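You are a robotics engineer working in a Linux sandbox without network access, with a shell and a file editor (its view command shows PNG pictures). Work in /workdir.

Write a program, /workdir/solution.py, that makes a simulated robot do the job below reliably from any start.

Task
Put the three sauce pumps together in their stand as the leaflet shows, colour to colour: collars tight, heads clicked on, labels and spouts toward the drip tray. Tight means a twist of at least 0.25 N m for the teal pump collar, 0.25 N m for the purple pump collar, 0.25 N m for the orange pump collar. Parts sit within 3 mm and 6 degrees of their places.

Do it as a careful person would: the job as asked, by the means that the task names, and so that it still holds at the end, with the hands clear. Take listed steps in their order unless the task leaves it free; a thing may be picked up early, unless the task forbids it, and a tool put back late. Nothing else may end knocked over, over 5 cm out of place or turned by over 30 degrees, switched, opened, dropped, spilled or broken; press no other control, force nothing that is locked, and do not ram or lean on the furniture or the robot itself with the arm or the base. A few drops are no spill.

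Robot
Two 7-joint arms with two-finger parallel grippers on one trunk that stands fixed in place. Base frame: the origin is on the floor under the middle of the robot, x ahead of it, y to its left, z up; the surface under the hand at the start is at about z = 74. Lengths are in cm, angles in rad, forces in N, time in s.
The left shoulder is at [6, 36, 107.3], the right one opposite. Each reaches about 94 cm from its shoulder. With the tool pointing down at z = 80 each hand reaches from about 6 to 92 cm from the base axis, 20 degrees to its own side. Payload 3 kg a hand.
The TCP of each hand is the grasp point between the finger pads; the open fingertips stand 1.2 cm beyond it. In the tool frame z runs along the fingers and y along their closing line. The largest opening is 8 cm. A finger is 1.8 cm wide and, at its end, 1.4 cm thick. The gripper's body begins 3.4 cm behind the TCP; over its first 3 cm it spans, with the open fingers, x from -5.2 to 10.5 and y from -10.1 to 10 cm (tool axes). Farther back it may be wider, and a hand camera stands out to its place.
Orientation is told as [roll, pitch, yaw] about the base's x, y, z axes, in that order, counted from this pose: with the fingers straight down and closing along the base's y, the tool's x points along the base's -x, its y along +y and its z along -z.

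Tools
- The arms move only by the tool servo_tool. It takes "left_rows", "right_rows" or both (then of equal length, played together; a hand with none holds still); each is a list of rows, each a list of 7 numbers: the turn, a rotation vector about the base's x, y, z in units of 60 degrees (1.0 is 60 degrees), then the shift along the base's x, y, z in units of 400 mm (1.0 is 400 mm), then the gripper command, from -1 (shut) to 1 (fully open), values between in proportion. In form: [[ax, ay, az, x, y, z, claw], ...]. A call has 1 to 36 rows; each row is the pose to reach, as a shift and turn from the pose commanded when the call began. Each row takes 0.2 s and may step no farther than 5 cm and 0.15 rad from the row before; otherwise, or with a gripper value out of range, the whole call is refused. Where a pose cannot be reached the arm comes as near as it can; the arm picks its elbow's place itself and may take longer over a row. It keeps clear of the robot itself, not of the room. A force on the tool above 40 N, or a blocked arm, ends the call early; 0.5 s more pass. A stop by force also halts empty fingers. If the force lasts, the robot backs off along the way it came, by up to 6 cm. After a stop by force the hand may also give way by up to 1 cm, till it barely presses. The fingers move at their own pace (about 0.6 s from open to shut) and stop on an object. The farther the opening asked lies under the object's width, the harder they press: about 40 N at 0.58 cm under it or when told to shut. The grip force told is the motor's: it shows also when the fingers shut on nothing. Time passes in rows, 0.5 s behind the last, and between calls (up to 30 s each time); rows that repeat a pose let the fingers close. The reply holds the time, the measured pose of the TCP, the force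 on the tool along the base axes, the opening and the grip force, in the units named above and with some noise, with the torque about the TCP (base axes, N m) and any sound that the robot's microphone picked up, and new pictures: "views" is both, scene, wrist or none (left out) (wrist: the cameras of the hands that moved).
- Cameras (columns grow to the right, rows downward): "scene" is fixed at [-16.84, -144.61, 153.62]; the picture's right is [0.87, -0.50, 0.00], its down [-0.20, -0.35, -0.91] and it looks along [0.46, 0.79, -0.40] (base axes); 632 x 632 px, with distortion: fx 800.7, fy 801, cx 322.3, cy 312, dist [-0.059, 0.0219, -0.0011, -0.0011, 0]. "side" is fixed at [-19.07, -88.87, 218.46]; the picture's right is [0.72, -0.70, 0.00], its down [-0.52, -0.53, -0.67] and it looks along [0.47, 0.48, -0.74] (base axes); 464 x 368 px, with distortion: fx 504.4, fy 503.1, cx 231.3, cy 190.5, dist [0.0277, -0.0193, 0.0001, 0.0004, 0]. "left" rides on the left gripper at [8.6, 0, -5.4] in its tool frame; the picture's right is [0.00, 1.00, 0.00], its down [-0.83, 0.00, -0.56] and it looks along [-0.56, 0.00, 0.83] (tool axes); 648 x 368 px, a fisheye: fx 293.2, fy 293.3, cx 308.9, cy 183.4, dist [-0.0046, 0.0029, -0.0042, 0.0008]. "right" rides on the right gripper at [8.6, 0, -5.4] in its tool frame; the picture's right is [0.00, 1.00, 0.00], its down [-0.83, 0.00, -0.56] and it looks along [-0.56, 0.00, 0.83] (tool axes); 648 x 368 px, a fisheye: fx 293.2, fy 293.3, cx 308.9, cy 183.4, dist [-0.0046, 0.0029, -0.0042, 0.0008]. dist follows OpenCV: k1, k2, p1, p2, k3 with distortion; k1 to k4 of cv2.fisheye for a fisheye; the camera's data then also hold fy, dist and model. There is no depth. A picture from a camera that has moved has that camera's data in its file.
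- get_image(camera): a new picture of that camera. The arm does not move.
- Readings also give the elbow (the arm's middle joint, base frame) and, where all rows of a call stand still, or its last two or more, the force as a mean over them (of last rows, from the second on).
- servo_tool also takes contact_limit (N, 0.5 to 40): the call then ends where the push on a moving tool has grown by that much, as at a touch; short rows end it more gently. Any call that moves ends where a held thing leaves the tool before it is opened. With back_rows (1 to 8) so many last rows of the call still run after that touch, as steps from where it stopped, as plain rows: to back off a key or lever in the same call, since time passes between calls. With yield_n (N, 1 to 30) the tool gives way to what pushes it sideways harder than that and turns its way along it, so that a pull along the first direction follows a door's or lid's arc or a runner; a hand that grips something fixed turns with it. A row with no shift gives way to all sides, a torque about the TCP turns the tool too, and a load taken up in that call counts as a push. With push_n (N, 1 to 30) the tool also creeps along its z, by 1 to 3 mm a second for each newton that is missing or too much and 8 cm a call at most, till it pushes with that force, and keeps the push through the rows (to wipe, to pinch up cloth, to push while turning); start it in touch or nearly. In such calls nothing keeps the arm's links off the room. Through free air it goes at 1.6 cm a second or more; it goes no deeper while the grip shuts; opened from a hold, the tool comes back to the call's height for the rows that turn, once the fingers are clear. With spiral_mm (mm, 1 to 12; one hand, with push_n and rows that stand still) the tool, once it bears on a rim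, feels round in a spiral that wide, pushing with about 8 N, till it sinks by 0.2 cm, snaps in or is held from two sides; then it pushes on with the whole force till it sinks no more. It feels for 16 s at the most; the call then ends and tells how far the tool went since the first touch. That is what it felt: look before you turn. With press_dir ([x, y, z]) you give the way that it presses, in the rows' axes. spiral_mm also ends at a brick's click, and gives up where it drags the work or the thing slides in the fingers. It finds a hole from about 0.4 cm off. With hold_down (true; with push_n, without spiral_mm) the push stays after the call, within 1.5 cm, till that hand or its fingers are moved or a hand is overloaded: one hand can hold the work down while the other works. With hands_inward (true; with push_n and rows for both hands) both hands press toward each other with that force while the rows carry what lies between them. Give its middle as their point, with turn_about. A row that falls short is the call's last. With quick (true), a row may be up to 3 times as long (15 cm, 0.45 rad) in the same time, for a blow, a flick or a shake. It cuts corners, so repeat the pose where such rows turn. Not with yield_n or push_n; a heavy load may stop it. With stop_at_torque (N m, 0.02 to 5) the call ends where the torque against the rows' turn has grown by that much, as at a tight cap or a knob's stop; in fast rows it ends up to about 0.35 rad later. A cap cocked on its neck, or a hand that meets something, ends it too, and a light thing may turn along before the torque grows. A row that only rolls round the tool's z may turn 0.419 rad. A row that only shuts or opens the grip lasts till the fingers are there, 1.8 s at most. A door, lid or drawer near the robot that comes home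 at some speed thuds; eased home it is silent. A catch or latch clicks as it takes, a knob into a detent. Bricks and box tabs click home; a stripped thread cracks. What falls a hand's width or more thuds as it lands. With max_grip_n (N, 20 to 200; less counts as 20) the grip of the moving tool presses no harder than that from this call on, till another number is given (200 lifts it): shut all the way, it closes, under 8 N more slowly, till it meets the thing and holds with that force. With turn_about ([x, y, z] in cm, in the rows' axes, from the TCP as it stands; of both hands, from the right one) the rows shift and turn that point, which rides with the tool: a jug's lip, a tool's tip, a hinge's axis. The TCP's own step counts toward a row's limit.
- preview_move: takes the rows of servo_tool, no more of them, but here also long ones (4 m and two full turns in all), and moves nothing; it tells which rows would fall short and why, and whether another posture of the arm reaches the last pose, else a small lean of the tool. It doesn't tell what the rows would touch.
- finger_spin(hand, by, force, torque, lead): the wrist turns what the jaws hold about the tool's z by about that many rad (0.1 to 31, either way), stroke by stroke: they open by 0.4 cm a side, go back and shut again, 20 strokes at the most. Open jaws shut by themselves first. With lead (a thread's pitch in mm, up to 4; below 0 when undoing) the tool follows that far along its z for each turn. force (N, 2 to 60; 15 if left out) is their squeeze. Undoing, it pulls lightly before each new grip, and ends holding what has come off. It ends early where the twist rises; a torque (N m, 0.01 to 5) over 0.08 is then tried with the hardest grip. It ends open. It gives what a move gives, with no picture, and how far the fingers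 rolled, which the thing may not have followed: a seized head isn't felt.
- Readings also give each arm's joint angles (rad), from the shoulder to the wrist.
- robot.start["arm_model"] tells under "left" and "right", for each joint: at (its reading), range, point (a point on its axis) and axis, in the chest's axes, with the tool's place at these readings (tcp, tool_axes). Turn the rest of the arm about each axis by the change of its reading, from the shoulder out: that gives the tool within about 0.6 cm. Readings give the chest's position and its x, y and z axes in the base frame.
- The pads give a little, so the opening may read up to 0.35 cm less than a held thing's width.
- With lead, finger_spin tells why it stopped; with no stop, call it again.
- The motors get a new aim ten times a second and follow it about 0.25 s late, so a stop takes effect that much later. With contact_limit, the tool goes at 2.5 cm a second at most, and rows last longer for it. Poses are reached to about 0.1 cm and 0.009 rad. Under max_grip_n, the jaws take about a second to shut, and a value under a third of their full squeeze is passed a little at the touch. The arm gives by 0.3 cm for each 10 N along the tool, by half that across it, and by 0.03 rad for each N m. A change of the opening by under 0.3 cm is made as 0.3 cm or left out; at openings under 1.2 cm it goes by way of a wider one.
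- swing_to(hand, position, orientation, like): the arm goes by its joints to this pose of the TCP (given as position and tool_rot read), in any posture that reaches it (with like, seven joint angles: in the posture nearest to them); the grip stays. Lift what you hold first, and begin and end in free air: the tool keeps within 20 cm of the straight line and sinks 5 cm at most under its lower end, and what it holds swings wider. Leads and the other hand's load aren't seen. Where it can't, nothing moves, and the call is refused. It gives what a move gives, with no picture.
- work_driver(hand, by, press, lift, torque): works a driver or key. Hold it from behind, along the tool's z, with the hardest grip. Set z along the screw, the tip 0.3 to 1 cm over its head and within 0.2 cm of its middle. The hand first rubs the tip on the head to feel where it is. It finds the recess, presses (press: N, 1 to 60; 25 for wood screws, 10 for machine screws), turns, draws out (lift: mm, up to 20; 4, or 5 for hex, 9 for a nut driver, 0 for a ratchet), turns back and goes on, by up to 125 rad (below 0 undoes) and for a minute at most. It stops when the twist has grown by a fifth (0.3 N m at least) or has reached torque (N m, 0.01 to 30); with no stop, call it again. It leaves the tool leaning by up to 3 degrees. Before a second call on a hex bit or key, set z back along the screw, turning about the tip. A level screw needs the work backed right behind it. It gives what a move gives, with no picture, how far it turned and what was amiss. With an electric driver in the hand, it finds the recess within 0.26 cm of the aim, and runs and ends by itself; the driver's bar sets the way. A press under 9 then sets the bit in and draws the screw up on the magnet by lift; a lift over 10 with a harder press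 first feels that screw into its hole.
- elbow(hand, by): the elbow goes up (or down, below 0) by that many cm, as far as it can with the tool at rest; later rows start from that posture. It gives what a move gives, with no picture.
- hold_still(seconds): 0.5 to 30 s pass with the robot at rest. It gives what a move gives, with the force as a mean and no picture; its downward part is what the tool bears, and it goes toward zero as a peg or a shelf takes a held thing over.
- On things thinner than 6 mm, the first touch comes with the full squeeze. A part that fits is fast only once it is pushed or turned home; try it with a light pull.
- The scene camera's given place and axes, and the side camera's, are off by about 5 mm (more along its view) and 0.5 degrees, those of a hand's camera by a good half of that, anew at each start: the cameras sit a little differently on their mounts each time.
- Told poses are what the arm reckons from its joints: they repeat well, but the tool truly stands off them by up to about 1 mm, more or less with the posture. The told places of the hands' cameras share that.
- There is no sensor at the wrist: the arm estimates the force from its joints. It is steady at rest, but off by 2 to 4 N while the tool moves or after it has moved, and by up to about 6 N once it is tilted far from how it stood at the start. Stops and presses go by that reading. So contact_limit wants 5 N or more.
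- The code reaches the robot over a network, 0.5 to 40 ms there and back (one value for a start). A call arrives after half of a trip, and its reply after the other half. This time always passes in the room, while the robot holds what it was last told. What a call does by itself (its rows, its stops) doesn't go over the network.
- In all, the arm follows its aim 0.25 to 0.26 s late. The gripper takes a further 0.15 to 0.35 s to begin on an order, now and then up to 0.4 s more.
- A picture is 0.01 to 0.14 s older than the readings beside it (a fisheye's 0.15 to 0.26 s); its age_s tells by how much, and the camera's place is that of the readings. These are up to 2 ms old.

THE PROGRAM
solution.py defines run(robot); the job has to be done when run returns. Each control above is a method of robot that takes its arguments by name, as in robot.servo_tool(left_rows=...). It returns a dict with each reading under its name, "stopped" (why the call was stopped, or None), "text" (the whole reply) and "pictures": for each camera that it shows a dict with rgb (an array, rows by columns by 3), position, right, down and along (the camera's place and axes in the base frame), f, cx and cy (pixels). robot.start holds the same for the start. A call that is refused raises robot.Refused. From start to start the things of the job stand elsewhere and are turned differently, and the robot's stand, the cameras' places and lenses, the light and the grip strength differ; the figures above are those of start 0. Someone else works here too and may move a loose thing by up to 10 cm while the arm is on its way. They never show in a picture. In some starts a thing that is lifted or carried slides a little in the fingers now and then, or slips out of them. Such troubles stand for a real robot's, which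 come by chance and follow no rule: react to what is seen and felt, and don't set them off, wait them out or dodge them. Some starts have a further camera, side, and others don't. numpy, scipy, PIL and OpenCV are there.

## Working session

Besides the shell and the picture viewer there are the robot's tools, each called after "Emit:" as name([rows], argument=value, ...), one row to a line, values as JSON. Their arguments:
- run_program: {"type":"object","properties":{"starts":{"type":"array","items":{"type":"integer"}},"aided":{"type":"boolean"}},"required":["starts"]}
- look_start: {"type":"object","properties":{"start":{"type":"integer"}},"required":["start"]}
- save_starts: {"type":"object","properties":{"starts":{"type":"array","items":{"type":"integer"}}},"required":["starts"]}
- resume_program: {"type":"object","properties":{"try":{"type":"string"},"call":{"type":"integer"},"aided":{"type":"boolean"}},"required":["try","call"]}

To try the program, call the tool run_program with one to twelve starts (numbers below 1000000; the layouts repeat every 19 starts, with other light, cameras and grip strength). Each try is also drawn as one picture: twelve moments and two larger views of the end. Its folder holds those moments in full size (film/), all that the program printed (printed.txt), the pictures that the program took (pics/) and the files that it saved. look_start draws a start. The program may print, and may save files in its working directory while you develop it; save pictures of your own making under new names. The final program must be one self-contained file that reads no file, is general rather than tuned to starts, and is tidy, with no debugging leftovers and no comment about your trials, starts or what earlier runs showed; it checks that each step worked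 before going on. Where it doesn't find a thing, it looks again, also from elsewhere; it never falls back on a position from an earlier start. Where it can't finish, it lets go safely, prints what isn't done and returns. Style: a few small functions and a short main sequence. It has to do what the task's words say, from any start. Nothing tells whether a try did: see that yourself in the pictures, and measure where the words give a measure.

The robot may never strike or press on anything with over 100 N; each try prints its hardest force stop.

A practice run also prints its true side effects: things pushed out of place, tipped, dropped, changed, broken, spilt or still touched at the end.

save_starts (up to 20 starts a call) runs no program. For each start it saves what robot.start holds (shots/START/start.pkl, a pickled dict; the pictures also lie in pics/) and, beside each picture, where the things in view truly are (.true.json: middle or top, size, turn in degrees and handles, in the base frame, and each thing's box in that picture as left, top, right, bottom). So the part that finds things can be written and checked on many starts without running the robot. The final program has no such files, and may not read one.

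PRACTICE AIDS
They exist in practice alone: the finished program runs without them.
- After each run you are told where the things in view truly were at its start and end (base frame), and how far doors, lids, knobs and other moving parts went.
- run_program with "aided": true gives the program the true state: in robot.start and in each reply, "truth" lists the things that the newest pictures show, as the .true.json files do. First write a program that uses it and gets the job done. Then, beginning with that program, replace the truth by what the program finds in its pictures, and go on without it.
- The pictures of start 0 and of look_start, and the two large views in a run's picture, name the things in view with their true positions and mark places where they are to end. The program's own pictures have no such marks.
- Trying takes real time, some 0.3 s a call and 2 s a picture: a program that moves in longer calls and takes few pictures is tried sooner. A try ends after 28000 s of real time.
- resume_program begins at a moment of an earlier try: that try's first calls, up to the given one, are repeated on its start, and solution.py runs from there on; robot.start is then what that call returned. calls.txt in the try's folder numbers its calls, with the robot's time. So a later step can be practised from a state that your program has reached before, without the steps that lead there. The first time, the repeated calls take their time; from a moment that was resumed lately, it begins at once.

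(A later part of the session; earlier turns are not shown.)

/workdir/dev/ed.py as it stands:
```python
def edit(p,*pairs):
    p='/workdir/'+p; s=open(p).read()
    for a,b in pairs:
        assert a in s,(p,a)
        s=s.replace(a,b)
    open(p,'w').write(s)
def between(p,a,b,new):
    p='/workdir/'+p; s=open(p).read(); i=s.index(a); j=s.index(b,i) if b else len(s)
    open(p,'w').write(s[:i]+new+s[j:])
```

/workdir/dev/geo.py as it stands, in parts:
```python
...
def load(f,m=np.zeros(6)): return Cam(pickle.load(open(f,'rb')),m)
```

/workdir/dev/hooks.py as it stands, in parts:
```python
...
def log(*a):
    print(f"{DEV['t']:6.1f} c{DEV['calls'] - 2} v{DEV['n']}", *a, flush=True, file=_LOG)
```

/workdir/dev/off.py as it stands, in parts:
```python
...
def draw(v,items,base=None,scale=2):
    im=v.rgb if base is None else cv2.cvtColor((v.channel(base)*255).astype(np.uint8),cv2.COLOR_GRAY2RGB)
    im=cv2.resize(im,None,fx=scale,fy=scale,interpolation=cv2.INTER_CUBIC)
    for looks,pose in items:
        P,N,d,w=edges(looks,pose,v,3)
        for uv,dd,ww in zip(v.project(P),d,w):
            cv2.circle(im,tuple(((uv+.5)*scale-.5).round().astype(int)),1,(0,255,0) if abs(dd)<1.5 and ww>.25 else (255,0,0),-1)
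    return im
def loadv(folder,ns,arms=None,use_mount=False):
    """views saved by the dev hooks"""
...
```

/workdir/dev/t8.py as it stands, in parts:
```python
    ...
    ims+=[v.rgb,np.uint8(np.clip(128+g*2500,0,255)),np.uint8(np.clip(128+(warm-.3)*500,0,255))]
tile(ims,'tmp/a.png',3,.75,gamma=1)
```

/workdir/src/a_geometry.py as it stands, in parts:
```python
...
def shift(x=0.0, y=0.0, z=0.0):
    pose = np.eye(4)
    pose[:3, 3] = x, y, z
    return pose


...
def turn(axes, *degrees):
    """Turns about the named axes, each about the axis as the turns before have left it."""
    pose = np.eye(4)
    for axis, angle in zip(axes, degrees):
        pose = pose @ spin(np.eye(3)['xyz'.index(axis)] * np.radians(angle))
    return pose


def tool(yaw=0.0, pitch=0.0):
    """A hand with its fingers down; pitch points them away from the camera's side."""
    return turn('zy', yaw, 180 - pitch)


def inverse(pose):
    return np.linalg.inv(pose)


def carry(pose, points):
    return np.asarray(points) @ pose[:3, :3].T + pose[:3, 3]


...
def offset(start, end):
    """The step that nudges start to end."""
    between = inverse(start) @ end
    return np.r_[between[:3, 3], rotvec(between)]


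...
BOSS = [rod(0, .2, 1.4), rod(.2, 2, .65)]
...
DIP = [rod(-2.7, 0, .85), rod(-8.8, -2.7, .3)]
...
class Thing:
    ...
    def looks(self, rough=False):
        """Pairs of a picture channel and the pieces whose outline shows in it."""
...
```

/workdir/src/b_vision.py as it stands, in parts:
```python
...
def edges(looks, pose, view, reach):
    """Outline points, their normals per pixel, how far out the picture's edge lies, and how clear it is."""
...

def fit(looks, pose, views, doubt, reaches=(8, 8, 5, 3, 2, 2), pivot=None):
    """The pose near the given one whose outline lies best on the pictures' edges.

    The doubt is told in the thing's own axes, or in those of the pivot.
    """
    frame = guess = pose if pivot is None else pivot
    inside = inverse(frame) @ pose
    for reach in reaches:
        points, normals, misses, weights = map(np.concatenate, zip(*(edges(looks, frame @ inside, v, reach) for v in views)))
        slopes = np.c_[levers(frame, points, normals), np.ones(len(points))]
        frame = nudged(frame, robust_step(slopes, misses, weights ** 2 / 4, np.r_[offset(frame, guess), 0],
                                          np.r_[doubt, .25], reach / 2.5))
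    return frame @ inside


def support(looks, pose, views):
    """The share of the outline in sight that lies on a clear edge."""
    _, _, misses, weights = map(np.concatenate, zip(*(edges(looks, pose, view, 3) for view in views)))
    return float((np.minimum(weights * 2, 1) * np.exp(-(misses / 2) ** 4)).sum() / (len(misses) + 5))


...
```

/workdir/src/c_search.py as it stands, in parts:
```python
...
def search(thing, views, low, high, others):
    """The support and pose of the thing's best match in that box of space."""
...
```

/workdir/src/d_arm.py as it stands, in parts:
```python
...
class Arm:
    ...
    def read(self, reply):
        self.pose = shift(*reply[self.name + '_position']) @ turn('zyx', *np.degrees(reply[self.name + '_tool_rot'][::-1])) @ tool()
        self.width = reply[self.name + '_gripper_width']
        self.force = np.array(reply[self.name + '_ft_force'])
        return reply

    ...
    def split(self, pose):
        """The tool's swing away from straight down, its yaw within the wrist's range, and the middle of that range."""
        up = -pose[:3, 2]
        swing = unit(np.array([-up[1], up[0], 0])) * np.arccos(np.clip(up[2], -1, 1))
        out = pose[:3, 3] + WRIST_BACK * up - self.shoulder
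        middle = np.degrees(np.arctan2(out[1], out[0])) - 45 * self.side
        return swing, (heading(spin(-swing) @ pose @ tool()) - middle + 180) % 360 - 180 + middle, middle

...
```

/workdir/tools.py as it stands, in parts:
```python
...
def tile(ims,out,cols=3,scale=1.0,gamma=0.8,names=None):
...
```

```bash
cd /workdir && python - <<'E'
import re,glob
for f in sorted(glob.glob('runs/016_start*/log.txt')):
    cur=''
    L=open(f).read().split('\n')
    for i,l in enumerate(L):
        m=re.search(r' (seat|stage) (.*?) (left|right)',l)
        if m: cur=m.group(1)+' '+m.group(2)
        if 'in hand' in l:
            w=l.split(); e=re.findall(r'tilt (\S+) ERR (\[.*?\]) yaw (\S+) truetilt (\d+)',l)
            if float(w[7])>.4 and e: print(f[14:16],w[2],cur,w[5:8],re.findall(r'\[.*?\]',l)[0],'was',e[0][0],e[0][1],'now',e[1][0],e[1][1],'true',e[0][3])
E
for s in 57 58 59 60 61 64; do grep -B3 "since the first" runs/016_start$s/log.txt | grep -E "feel|since" | cut -c1-150; done; grep -B8 "stage orange collar" -A12 runs/016_start59/log.txt | grep -E "stage|feel|let go"| cut -c1-160
```

```text
57 v43 seat purple bottle ['0.57', '0.57', '0.51'] [-0.24  0.07  0.14  0.41 -1.54  0.1 ] was 0.3 [ 0.06 -0.08  0.16] now 1.7 [0.01 0.23 0.02] true 1
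58 v67 seat purple collar ['0.6', '0.6', '0.45'] [-0.31  0.01  0.27 -0.17  3.17  0.08] was 0.3 [-0.03 -0.09  0.04] now 2.9 [ 0.18  0.14 -0.1 ] true 3
59 v39 seat tray ['0.65', '0.65', '0.51'] [-0.   -0.01  0.37  0.92 -0.3   0.  ] was 0.1 [0.13 0.06 0.44] now 1.0 [0.1  0.05 0.02] true 1
59 v67 seat teal tube ['0.61', '0.72', '0.69'] [-0.52 -0.    0.36  0.03  1.44 -0.  ] was 0.2 [ 0.12  0.11 -0.02] now 1.3 [ 0.48  0.46 -0.18] true 0
60 v51 stage teal head ['0.3', '0.3', '0.88'] [-0.13  0.04  0.57 -0.07 -4.79  0.03] was 0.0 [ 0.74 -0.03  0.24] now 4.8 [ 0.71  0.04 -0.48] true 8
60 v78 seat orange bottle ['0.8', '0.8', '0.47'] [ 0.19  0.03 -0.26  0.28 -2.69 -0.3 ] was 0.5 [ 0.09  0.05 -0.14] now 2.7 [0.01 0.07 0.13] true 1
60 v90 seat teal tube ['0.6', '0.6', '0.75'] [-0.5   0.08  0.42 -0.11  2.53 -0.03] was 0.2 [ 0.02 -0.05 -0.04] now 2.7 [ 0.34  0.24 -0.26] true 0
60 v105 seat teal collar ['0.66', '0.66', '0.46'] [-0.32  0.09  0.24 -0.28  4.22  0.09] was 0.0 [ 0.01  0.   -0.01] now 4.3 [ 0.16  0.28 -0.13] true 0
61 v39 seat orange bottle ['0.57', '0.57', '0.62'] [-0.08 -0.11  0.43  0.02 -1.58 -0.11] was 0.2 [-0.04  0.11  0.01] now 1.4 [-0.16 -0.11 -0.41] true 1
61 v63 seat orange collar ['0.76', '0.77', '0.72'] [-0.46  0.09  0.46 -0.45  4.91  0.05] was 0.2 [-0.01 -0.03 -0.05] now 4.7 [ 0.38  0.32 -0.27] true 1
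64 v39 seat tray ['0.68', '0.68', '0.58'] [-0.   -0.07  0.46  0.92 -0.21  0.07] was 0.3 [0.16 0.03 0.6 ] now 1.1 [0.07 0.02 0.1 ] true 1
64 v47 stage purple bottle ['0.6', '0.63', '0.66'] [ 0.27  0.05 -0.31 -0.61 -4.43  0.22] was 0.2 [ 0.04 -0.04 -0.02] now 4.6 [0.   0.19 0.01] true 1
64 v51 seat purple bottle ['0.51', '0.51', '0.47'] [-0.12  0.02 -0.16 -0.1  -1.98 -0.14] was 0.1 [ 0.05  0.05 -0.19] now 2.0 [ 0.02  0.25 -0.03] true 1
64 v63 seat orange tube ['0.59', '0.59', '0.44'] [-0.    0.06  0.15 -0.05 -2.05  0.01] was 0.3 [-0.21 -0.14  0.07] now 2.3 [-0.1  -0.   -0.07] true 6
64 v75 seat orange collar ['0.55', '0.55', '0.99'] [-0.63  0.03  0.46 -0.18 11.53  0.01] was 0.2 [-0.05 -0.03 -0.09] now 11.7 [ 0.18  0.24 -0.51] true 0
 151.1 c65 v31    feel 0.26 [-0.4 -0.3  0. ] stopped in row 10 (left hand): the force on the tool changed
 159.7 c66 v31       [left p=[60.96 -6.74 76.87] w=0.24 F=[-0.8  0.   1.1]] ['the left tool went since the first touch: [-0.29, 0.28, -0.21]', 'stoppe
 533.3 c214 v70    feel 0.45 [ 0.8  1.5 -1.9] stopped in row 20 (right hand): the force on the tool change
 550.7 c215 v70       [right p=[69.73 -8.97 87.46] w=3.84 F=[2.3 1.  6.1]] ['the right tool went since the first touch: [-0.2, -0.09, -0.04]']
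 653.4 c231 v74    feel 0.5 [1.  1.3 0.1] stopped in row 20 (right hand): the force on the tool change
 671.0 c232 v74       [right p=[69.84 -0.25 87.44] w=3.9 F=[2.6 0.1 7.2]] ['the right tool went since the first touch: [-0.02, 0.04, 0.0]']
 245.9 c113 v47    feel 1.66 [ 0.2 -0.1 -0.5] stopped in row 5 (left hand): the force on the tool changed 
 264.2 c114 v47       [left p=[70.02 -2.37 82.85] w=5.18 F=[ 2.8 -3.6  6.1]] ['the left tool went since the first touch: [-0.05, 0.1, -0.01]']
 432.9 c208 v78    feel 1.71 [ 1.8 -1.  -3.6] stopped in row 6 (right hand): the force on the tool changed
 451.1 c209 v78       [right p=[ 74.94 -12.32  82.8 ] w=5.18 F=[ 2.5 -4.4  2.2]] ['the right tool went since the first touch: [-0.38, 0.14, 0.0]']
 379.9 c177 v63    feel 0.66 [-1.9 -2.9  1.4] stopped in row 19 (right hand): the force on the tool change
 389.7 c178 v63       [right p=[69.08 -8.05 87.64] w=3.93 F=[ 0.1 -2.2  2.6]] ['the right tool went since the first touch: [-0.15, 0.07, -0.5]', 'stop
 223.0 c96 v43    feel 1.75 [-1.5  1.1  0.4] stopped in row 6 (left hand): the force on the tool changed 
 226.2 c97 v43       [left p=[ 70.1  -12.42  82.95] w=5.18 F=[0.  0.8 0.9]] ['the left tool went since the first touch: [-0.1, 0.05, -1.77]', 'stopped
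 471.9 c218 v75    feel 0.39 [ 1.1 -2.3 -0.2] stopped in row 20 (right hand): the force on the tool change
 475.1 c219 v75       [right p=[ 69.71 -12.93  87.65] w=3.88 F=[ 1.9 -0.9  0.5]] ['the right tool went since the first touch: [0.03, 0.01, -0.53]', 's
 165.9 c76 v38    feel -0.01 [1.  0.2 1.6] 
 175.8 c81 v39    feel 0.09 [ 3.8 -1.3 -0.3] stopped in row 11 (left hand): the force on the tool changed
 179.5 c84 v40    let go 0.64 [-0.11  0.08 -0.01  0.4   1.01  0.23] [63.43  6.06 75.89] yaw -0.1 tilt 1.0 ERR [-0.07  0.06  0.09] yaw -0.1 truetilt 0
 179.5 c84 v40 stage orange collar right 2.4 (array([-0.47,  0.01,  0.  ]), np.float64(103.32048772103317)) [48.02  6.15 74.  ]
 196.9 c91 v42    feel 0.03 [ 0.1 -0.2 -0.3] 
 198.8 c92 v42    feel 0.01 [-0.1  0.3  0.5] 
 208.6 c97 v43    feel 0.07 [-0.5  0.   0.7] stopped in row 7 (right hand): the force on the tool changed
 212.2 c100 v44    let go 0.85 [-0.02 -0.05  0.01  0.03  0.07  0.22] [47.96  6.11 75.08] yaw 0.2 tilt 0.0 ERR [0.06 0.01 0.08] yaw 0.0 truetilt 0
```

```bash
cd /workdir && export OMP_NUM_THREADS=1 OPENBLAS_NUM_THREADS=1 && cat > dev/inhand.py <<'E'
exec(open('/workdir/dev/off.py').read())
import os
def inhand(pattern):
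    out=[]
    for r in sorted(glob.glob('runs/'+pattern)):
        for f in sorted(glob.glob(r+'/v/*.pkl')):
            p=pickle.load(open(f,'rb'))
            if p['load']:
                v=loadv(r,[int(f[-7:-4])],use_mount=True)[0][0]; v.run=r[-2:]
                *c,k=p['load'].split(); out.append((v,Thing(k,c[0] if c else None)))
    return out
E
cat > dev/t7.py <<'E'
exec(open('/workdir/dev/inhand.py').read())
D=inhand('016*'); res={}; ims=[]
for v,th in D:
    P,N,d,w=edges(th.looks(),v.tool@v.p['hold'],v,6)
    res.setdefault(str(th),[]).append(round(float(np.average(d,weights=w**2)),1))
    if (v.run,v.n) in [('59',67),('60',90),('60',105),('61',63),('64',75),('64',63),('58',67),('64',104),('58',88)]:
        ims.append(draw(v,[(th.looks(),v.tool@v.p['hold'])],None,2)[200:700,370:870])
for k in sorted(res): print(k,res[k])
tile(ims,'tmp/a.png',3,1)
E
python dev/t7.py
```

```text
bottle [0.6]
orange bottle [1.5, -1.7, -0.6, -0.2, -1.9, -0.4]
orange collar [-3.3, -0.2, -2.1, 0.2, -0.9, 1.0, 0.0, -2.6, -2.4]
orange head [-1.5, -1.4, -1.0, -1.6, -1.0, -0.5]
orange tube [0.1, 0.8, -1.6, -1.7, -2.0, 2.2]
purple bottle [-1.1, -3.0, -1.4, -0.2, 0.1, -0.1, -0.2, -1.7]
purple collar [-2.1, -2.9, -1.2, 0.1, 0.6]
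purple head [-2.1, -2.0, -0.6, -0.6, -2.3]
purple tube [-1.8, -1.6, -2.8, -1.9, -1.0, -0.1]
teal bottle [1.4, 0.3, 0.1, 0.4, 0.7, -1.1, -1.1]
teal collar [-3.4, -0.6, -4.0, -3.7, -2.0, -1.2]
teal head [-1.8, -1.9, -1.1, 3.4, -2.3, -1.3]
teal tube [-1.2, -1.0, -3.2, -3.0, 0.3, -1.0]
tray [0.5, -1.4, -1.5, -2.1, -2.1, -0.6]
```

View /workdir/tmp/a.png

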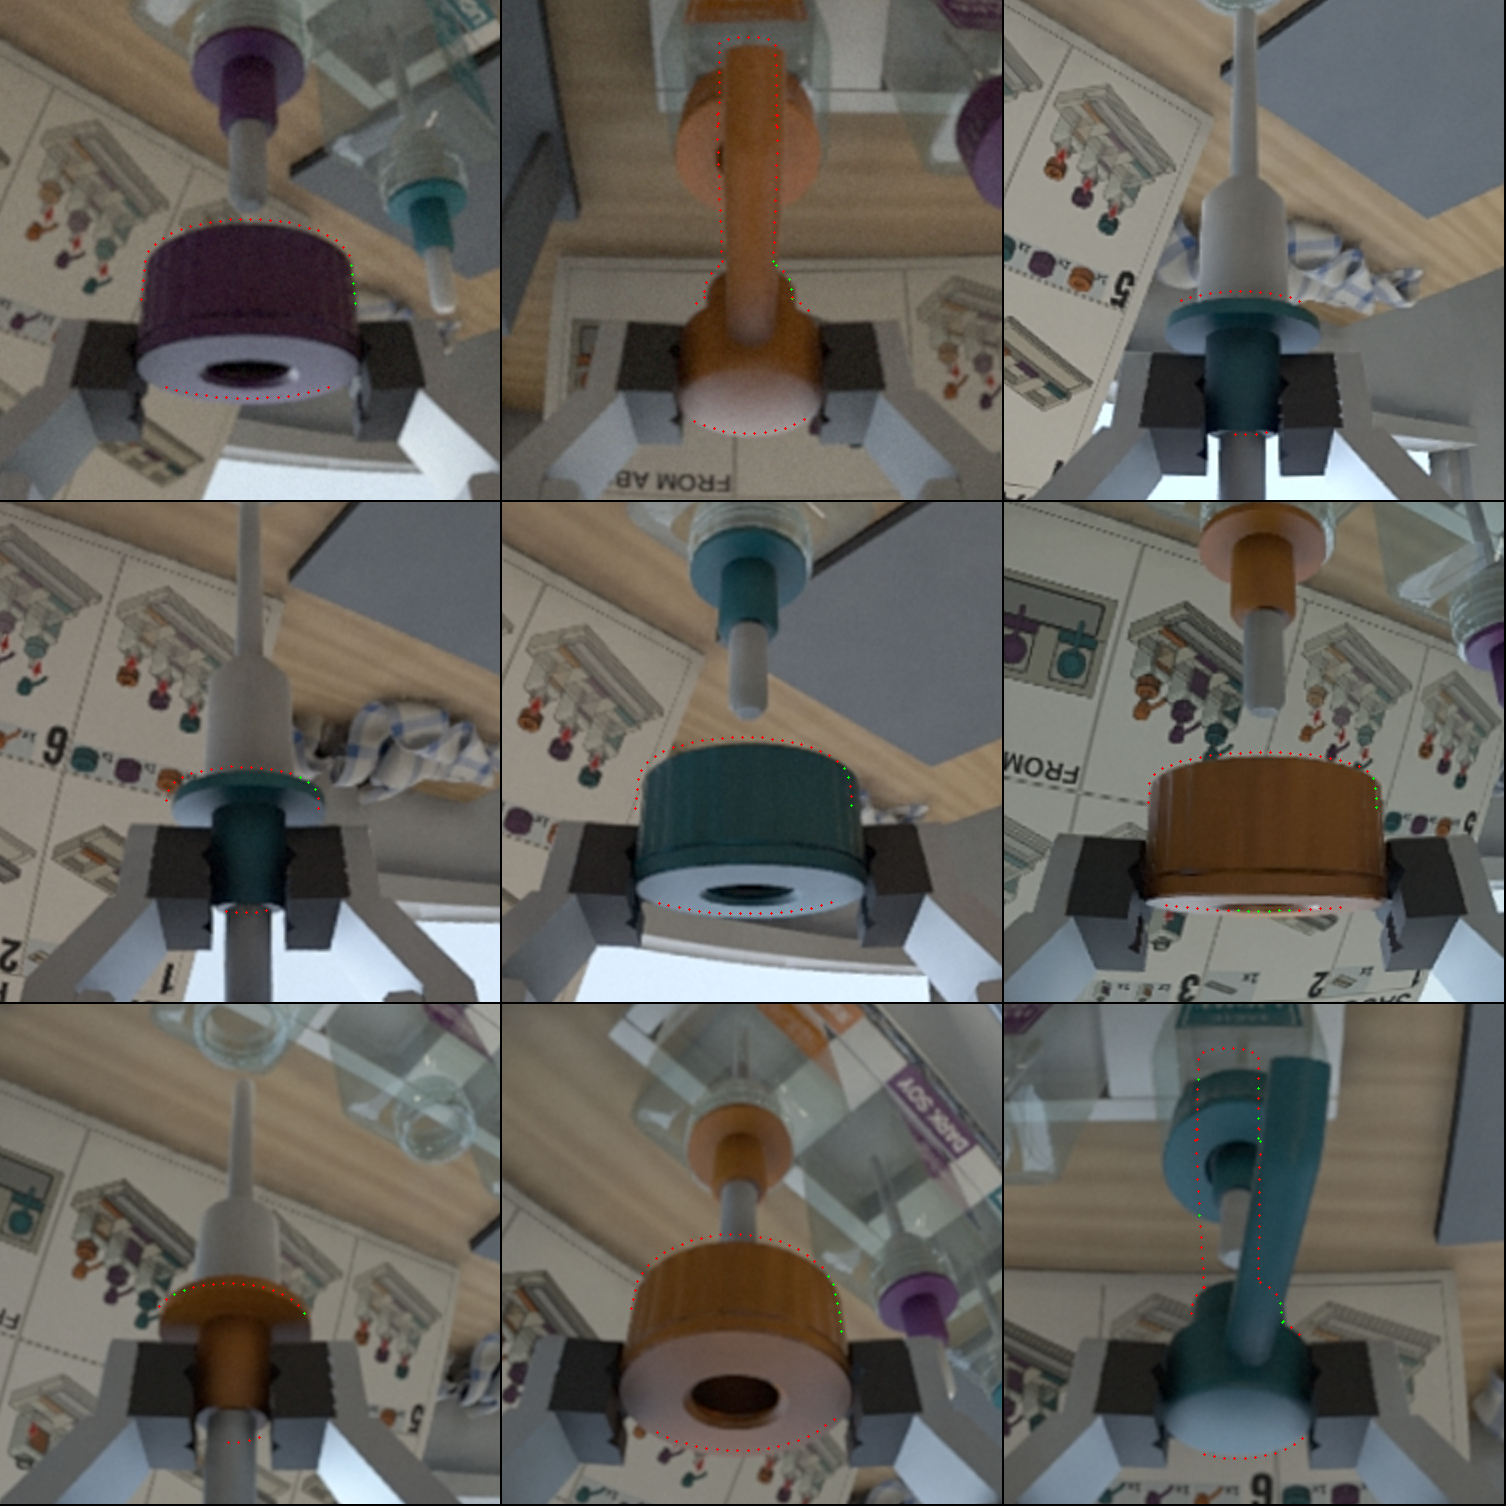

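```bash
cd /workdir && export OMP_NUM_THREADS=1 OPENBLAS_NUM_THREADS=1 && python - <<'E'
exec(open('dev/ed.py').read())
edit('src/b_vision.py',("reaches=(8, 8, 5, 3, 2, 2), pivot=None):","reaches=(8, 8, 5, 3, 2, 2), pivot=None, trust=.25, bleed=.25):"),
("weights ** 2 / 4, np.r_[offset(frame, guess), 0],\n                                          np.r_[doubt, .25], reach / 2.5))","trust * weights ** 2, np.r_[offset(frame, guess), 0],\n                                          np.r_[doubt, bleed], reach / 2.5))"))
E
cat > dev/t11.py <<'E'
exec(open('/workdir/dev/inhand.py').read())
D=[d for d in inhand('016*') if d[0].run!='64' and not (d[0].run=='60' and d[0].n==51) and d[1].kind!='tray']
def sight(v,th,hold,doubt,trust,bleed,pen):
    looks=th.looks(); at=v.tool
    slides=[shift(z=z)@turn('y',p) for z in (0,.5,1.1) for p in (0,8,-8)]+([turn('z',a) for a in (-9,9)] if th.kind=='head' else [])
    d=doubt.copy()
    if th.kind=='head': d[5]=np.radians(6)
    found=[]
    for i,s in enumerate(slides):
        p=fit(looks,at@s@hold,[v],d,(10,8,5,4,3),pivot=at,trust=trust,bleed=bleed)
        found.append((support(looks,p,[v])-pen*(i>0),inverse(at)@p))
    return max(found,key=first)[1]
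for name,args in eval(sys.argv[1]).items():
    out={}
    for v,th in D:
        h=v.p['hold']; foot=[0,0,-8.8] if th.kind=='tube' else [0,0,0]
        for j,s in enumerate([np.eye(4),shift(z=-.5),turn('y',7),turn('y',-7)@shift(z=-.3)]):
            g=sight(v,th,s@h,*args); e=(carry(v.tool@g,foot)-carry(v.tool@h,foot))
            out.setdefault((th.kind,j),[]).append([np.hypot(*e[:2]),abs(e[2]),np.degrees(np.linalg.norm(offset(h,g)[3:5]))])
    print(name)
    for k in ('bottle','tube','collar','head'): print('  ',k,*[f"{np.median(out[k,j],0)}<{np.percentile(out[k,j],90,axis=0)}" for j in range(4)])
E
(python dev/t11.py "dict(old=(spread([.3,.1,.3],[1,4,1]),.25,.25,.08),a=(spread([.06,.04,.3],[.5,4,.5]),.25,2,.12))" > tmp/o1 & python dev/t11.py "dict(b=(spread([.06,.04,.3],[.5,3,.5]),.04,2,.15),c=(spread([.03,.03,.3],[.5,2,.5]),.02,2,.2))" >tmp/o2; wait); cat tmp/o1 tmp/o2 | sed 's/  */ /g'
```

```text
old
 bottle [0.16 0.04 0.85]<[0.3 0.21 2.52] [0.19 0.07 0.79]<[0.26 0.13 3.42] [0.2 0.05 1.25]<[0.33 0.33 3.78] [0.18 0.05 0.95]<[0.45 0.35 3.48]
 tube [0.37 0.05 1.59]<[0.82 0.2 7.11] [0.25 0.23 2.23]<[1.17 0.3 8.62] [0.88 0.26 6.24]<[ 1.38 0.42 10.57] [1.11 0.24 6.89]<[1.24 0.43 7.73]
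 collar [0.15 0.11 2.71]<[0.32 0.26 6.77] [0.12 0.15 3.25]<[ 0.26 0.48 11.27] [0.13 0.13 4.4 ]<[ 0.31 0.41 11.92] [0.13 0.1 3.61]<[0.34 0.21 5.5 ]
 head [0.18 0.06 1.23]<[0.29 0.11 2.17] [0.14 0.14 0.9 ]<[0.22 0.18 1.72] [0.13 0.09 0.6 ]<[0.21 0.14 1.85] [0.21 0.08 2.1 ]<[0.33 0.11 3.62]
a
 bottle [0.14 0.06 1.07]<[0.43 0.44 2.58] [0.15 0.09 0.68]<[0.37 0.49 2.25] [0.14 0.1 0.75]<[0.48 0.66 3.02] [0.17 0.07 0.81]<[0.47 0.39 3.81]
 tube [0.15 0.07 0.79]<[1.45 0.12 7.86] [0.23 0.1 1.39]<[0.91 0.16 5.26] [1.14 0.1 6.3 ]<[ 1.98 0.15 11.06] [1.2 0.19 6.98]<[1.36 0.24 7.67]
 collar [0.08 0.08 1.3 ]<[0.16 0.13 4.08] [0.07 0.08 1.08]<[0.13 0.16 3.74] [0.13 0.08 2.88]<[0.19 0.16 4.61] [0.1 0.12 3.49]<[0.19 0.27 6.57]
 head [0.05 0.15 0.57]<[0.12 0.24 2.53] [0.05 0.19 0.57]<[0.1 0.28 2.44] [0.09 0.21 1.21]<[0.13 0.28 2.16] [0.05 0.18 0.43]<[0.14 0.26 4.15]
b
 bottle [0.11 0.05 0.69]<[0.23 0.17 1.69] [0.12 0.1 0.7 ]<[0.33 0.49 2.45] [0.16 0.08 1.1 ]<[0.41 0.47 2.71] [0.12 0.11 0.74]<[0.76 0.51 5.44]
 tube [0.02 0.06 0.09]<[0.06 0.09 0.25] [1.37 0.1 7.93]<[1.42 0.15 8.07] [1.26 0.11 6.9 ]<[1.37 0.16 7.36] [1.22 0.2 7.01]<[1.25 0.26 7.09]
 collar [0.02 0.11 0.32]<[0.07 0.18 1.34] [0.04 0.1 0.46]<[0.24 0.24 7.46] [0.24 0.1 6.05]<[0.29 0.18 6.94] [0.14 0.13 6.49]<[0.23 0.29 6.88]
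 head [0.01 0.13 0.38]<[0.02 0.21 0.74] [0.01 0.27 0.52]<[0.03 0.37 0.9 ] [0.24 0.11 5.53]<[0.25 0.2 6.17] [0.24 0.31 6.17]<[0.24 0.43 6.73]
c
 bottle [0.07 0.05 0.43]<[0.1 0.09 0.68] [0.06 0.17 0.36]<[0.22 0.46 0.86] [0.07 0.07 0.79]<[0.96 0.49 6.99] [0.12 0.13 0.9 ]<[0.87 0.34 6.86]
 tube [0.01 0.06 0.02]<[0.03 0.08 0.06] [1.39 0.08 7.99]<[1.42 0.17 8.03] [1.28 0.13 6.98]<[1.33 0.16 7.09] [1.23 0.21 7.01]<[ 2.65 0.28 15.03]
 collar [0.01 0.09 0.1 ]<[0.06 0.16 0.17] [0.02 0.14 0.2 ]<[0.24 0.26 7.84] [0.28 0.11 6.74]<[0.29 0.24 6.99] [0.13 0.16 6.88]<[0.25 0.29 7.02]
 head [0.01 0.13 0.21]<[0.01 0.18 0.3 ] [0.01 0.33 0.33]<[0.02 0.39 0.48] [0.27 0.12 6.41]<[0.28 0.16 6.78] [0.25 0.3 6.93]<[0.25 0.34 6.98]
```

```bash
cd /workdir && export OMP_NUM_THREADS=1 OPENBLAS_NUM_THREADS=1 && cat > dev/t7.py <<'E'
exec(open('/workdir/dev/inhand.py').read())
D=[d for d in inhand('016*') if d[1].kind=='tube']; ims=[]
for v,th in D:
    ims.append(draw(v,[([('lines',BOSS+DIP)],v.tool@v.p['hold'])],None,2)[130:640,520:720])
tile(ims,'tmp/a.png',9,1)
E
python dev/t7.py
```

```text
(no output)
```

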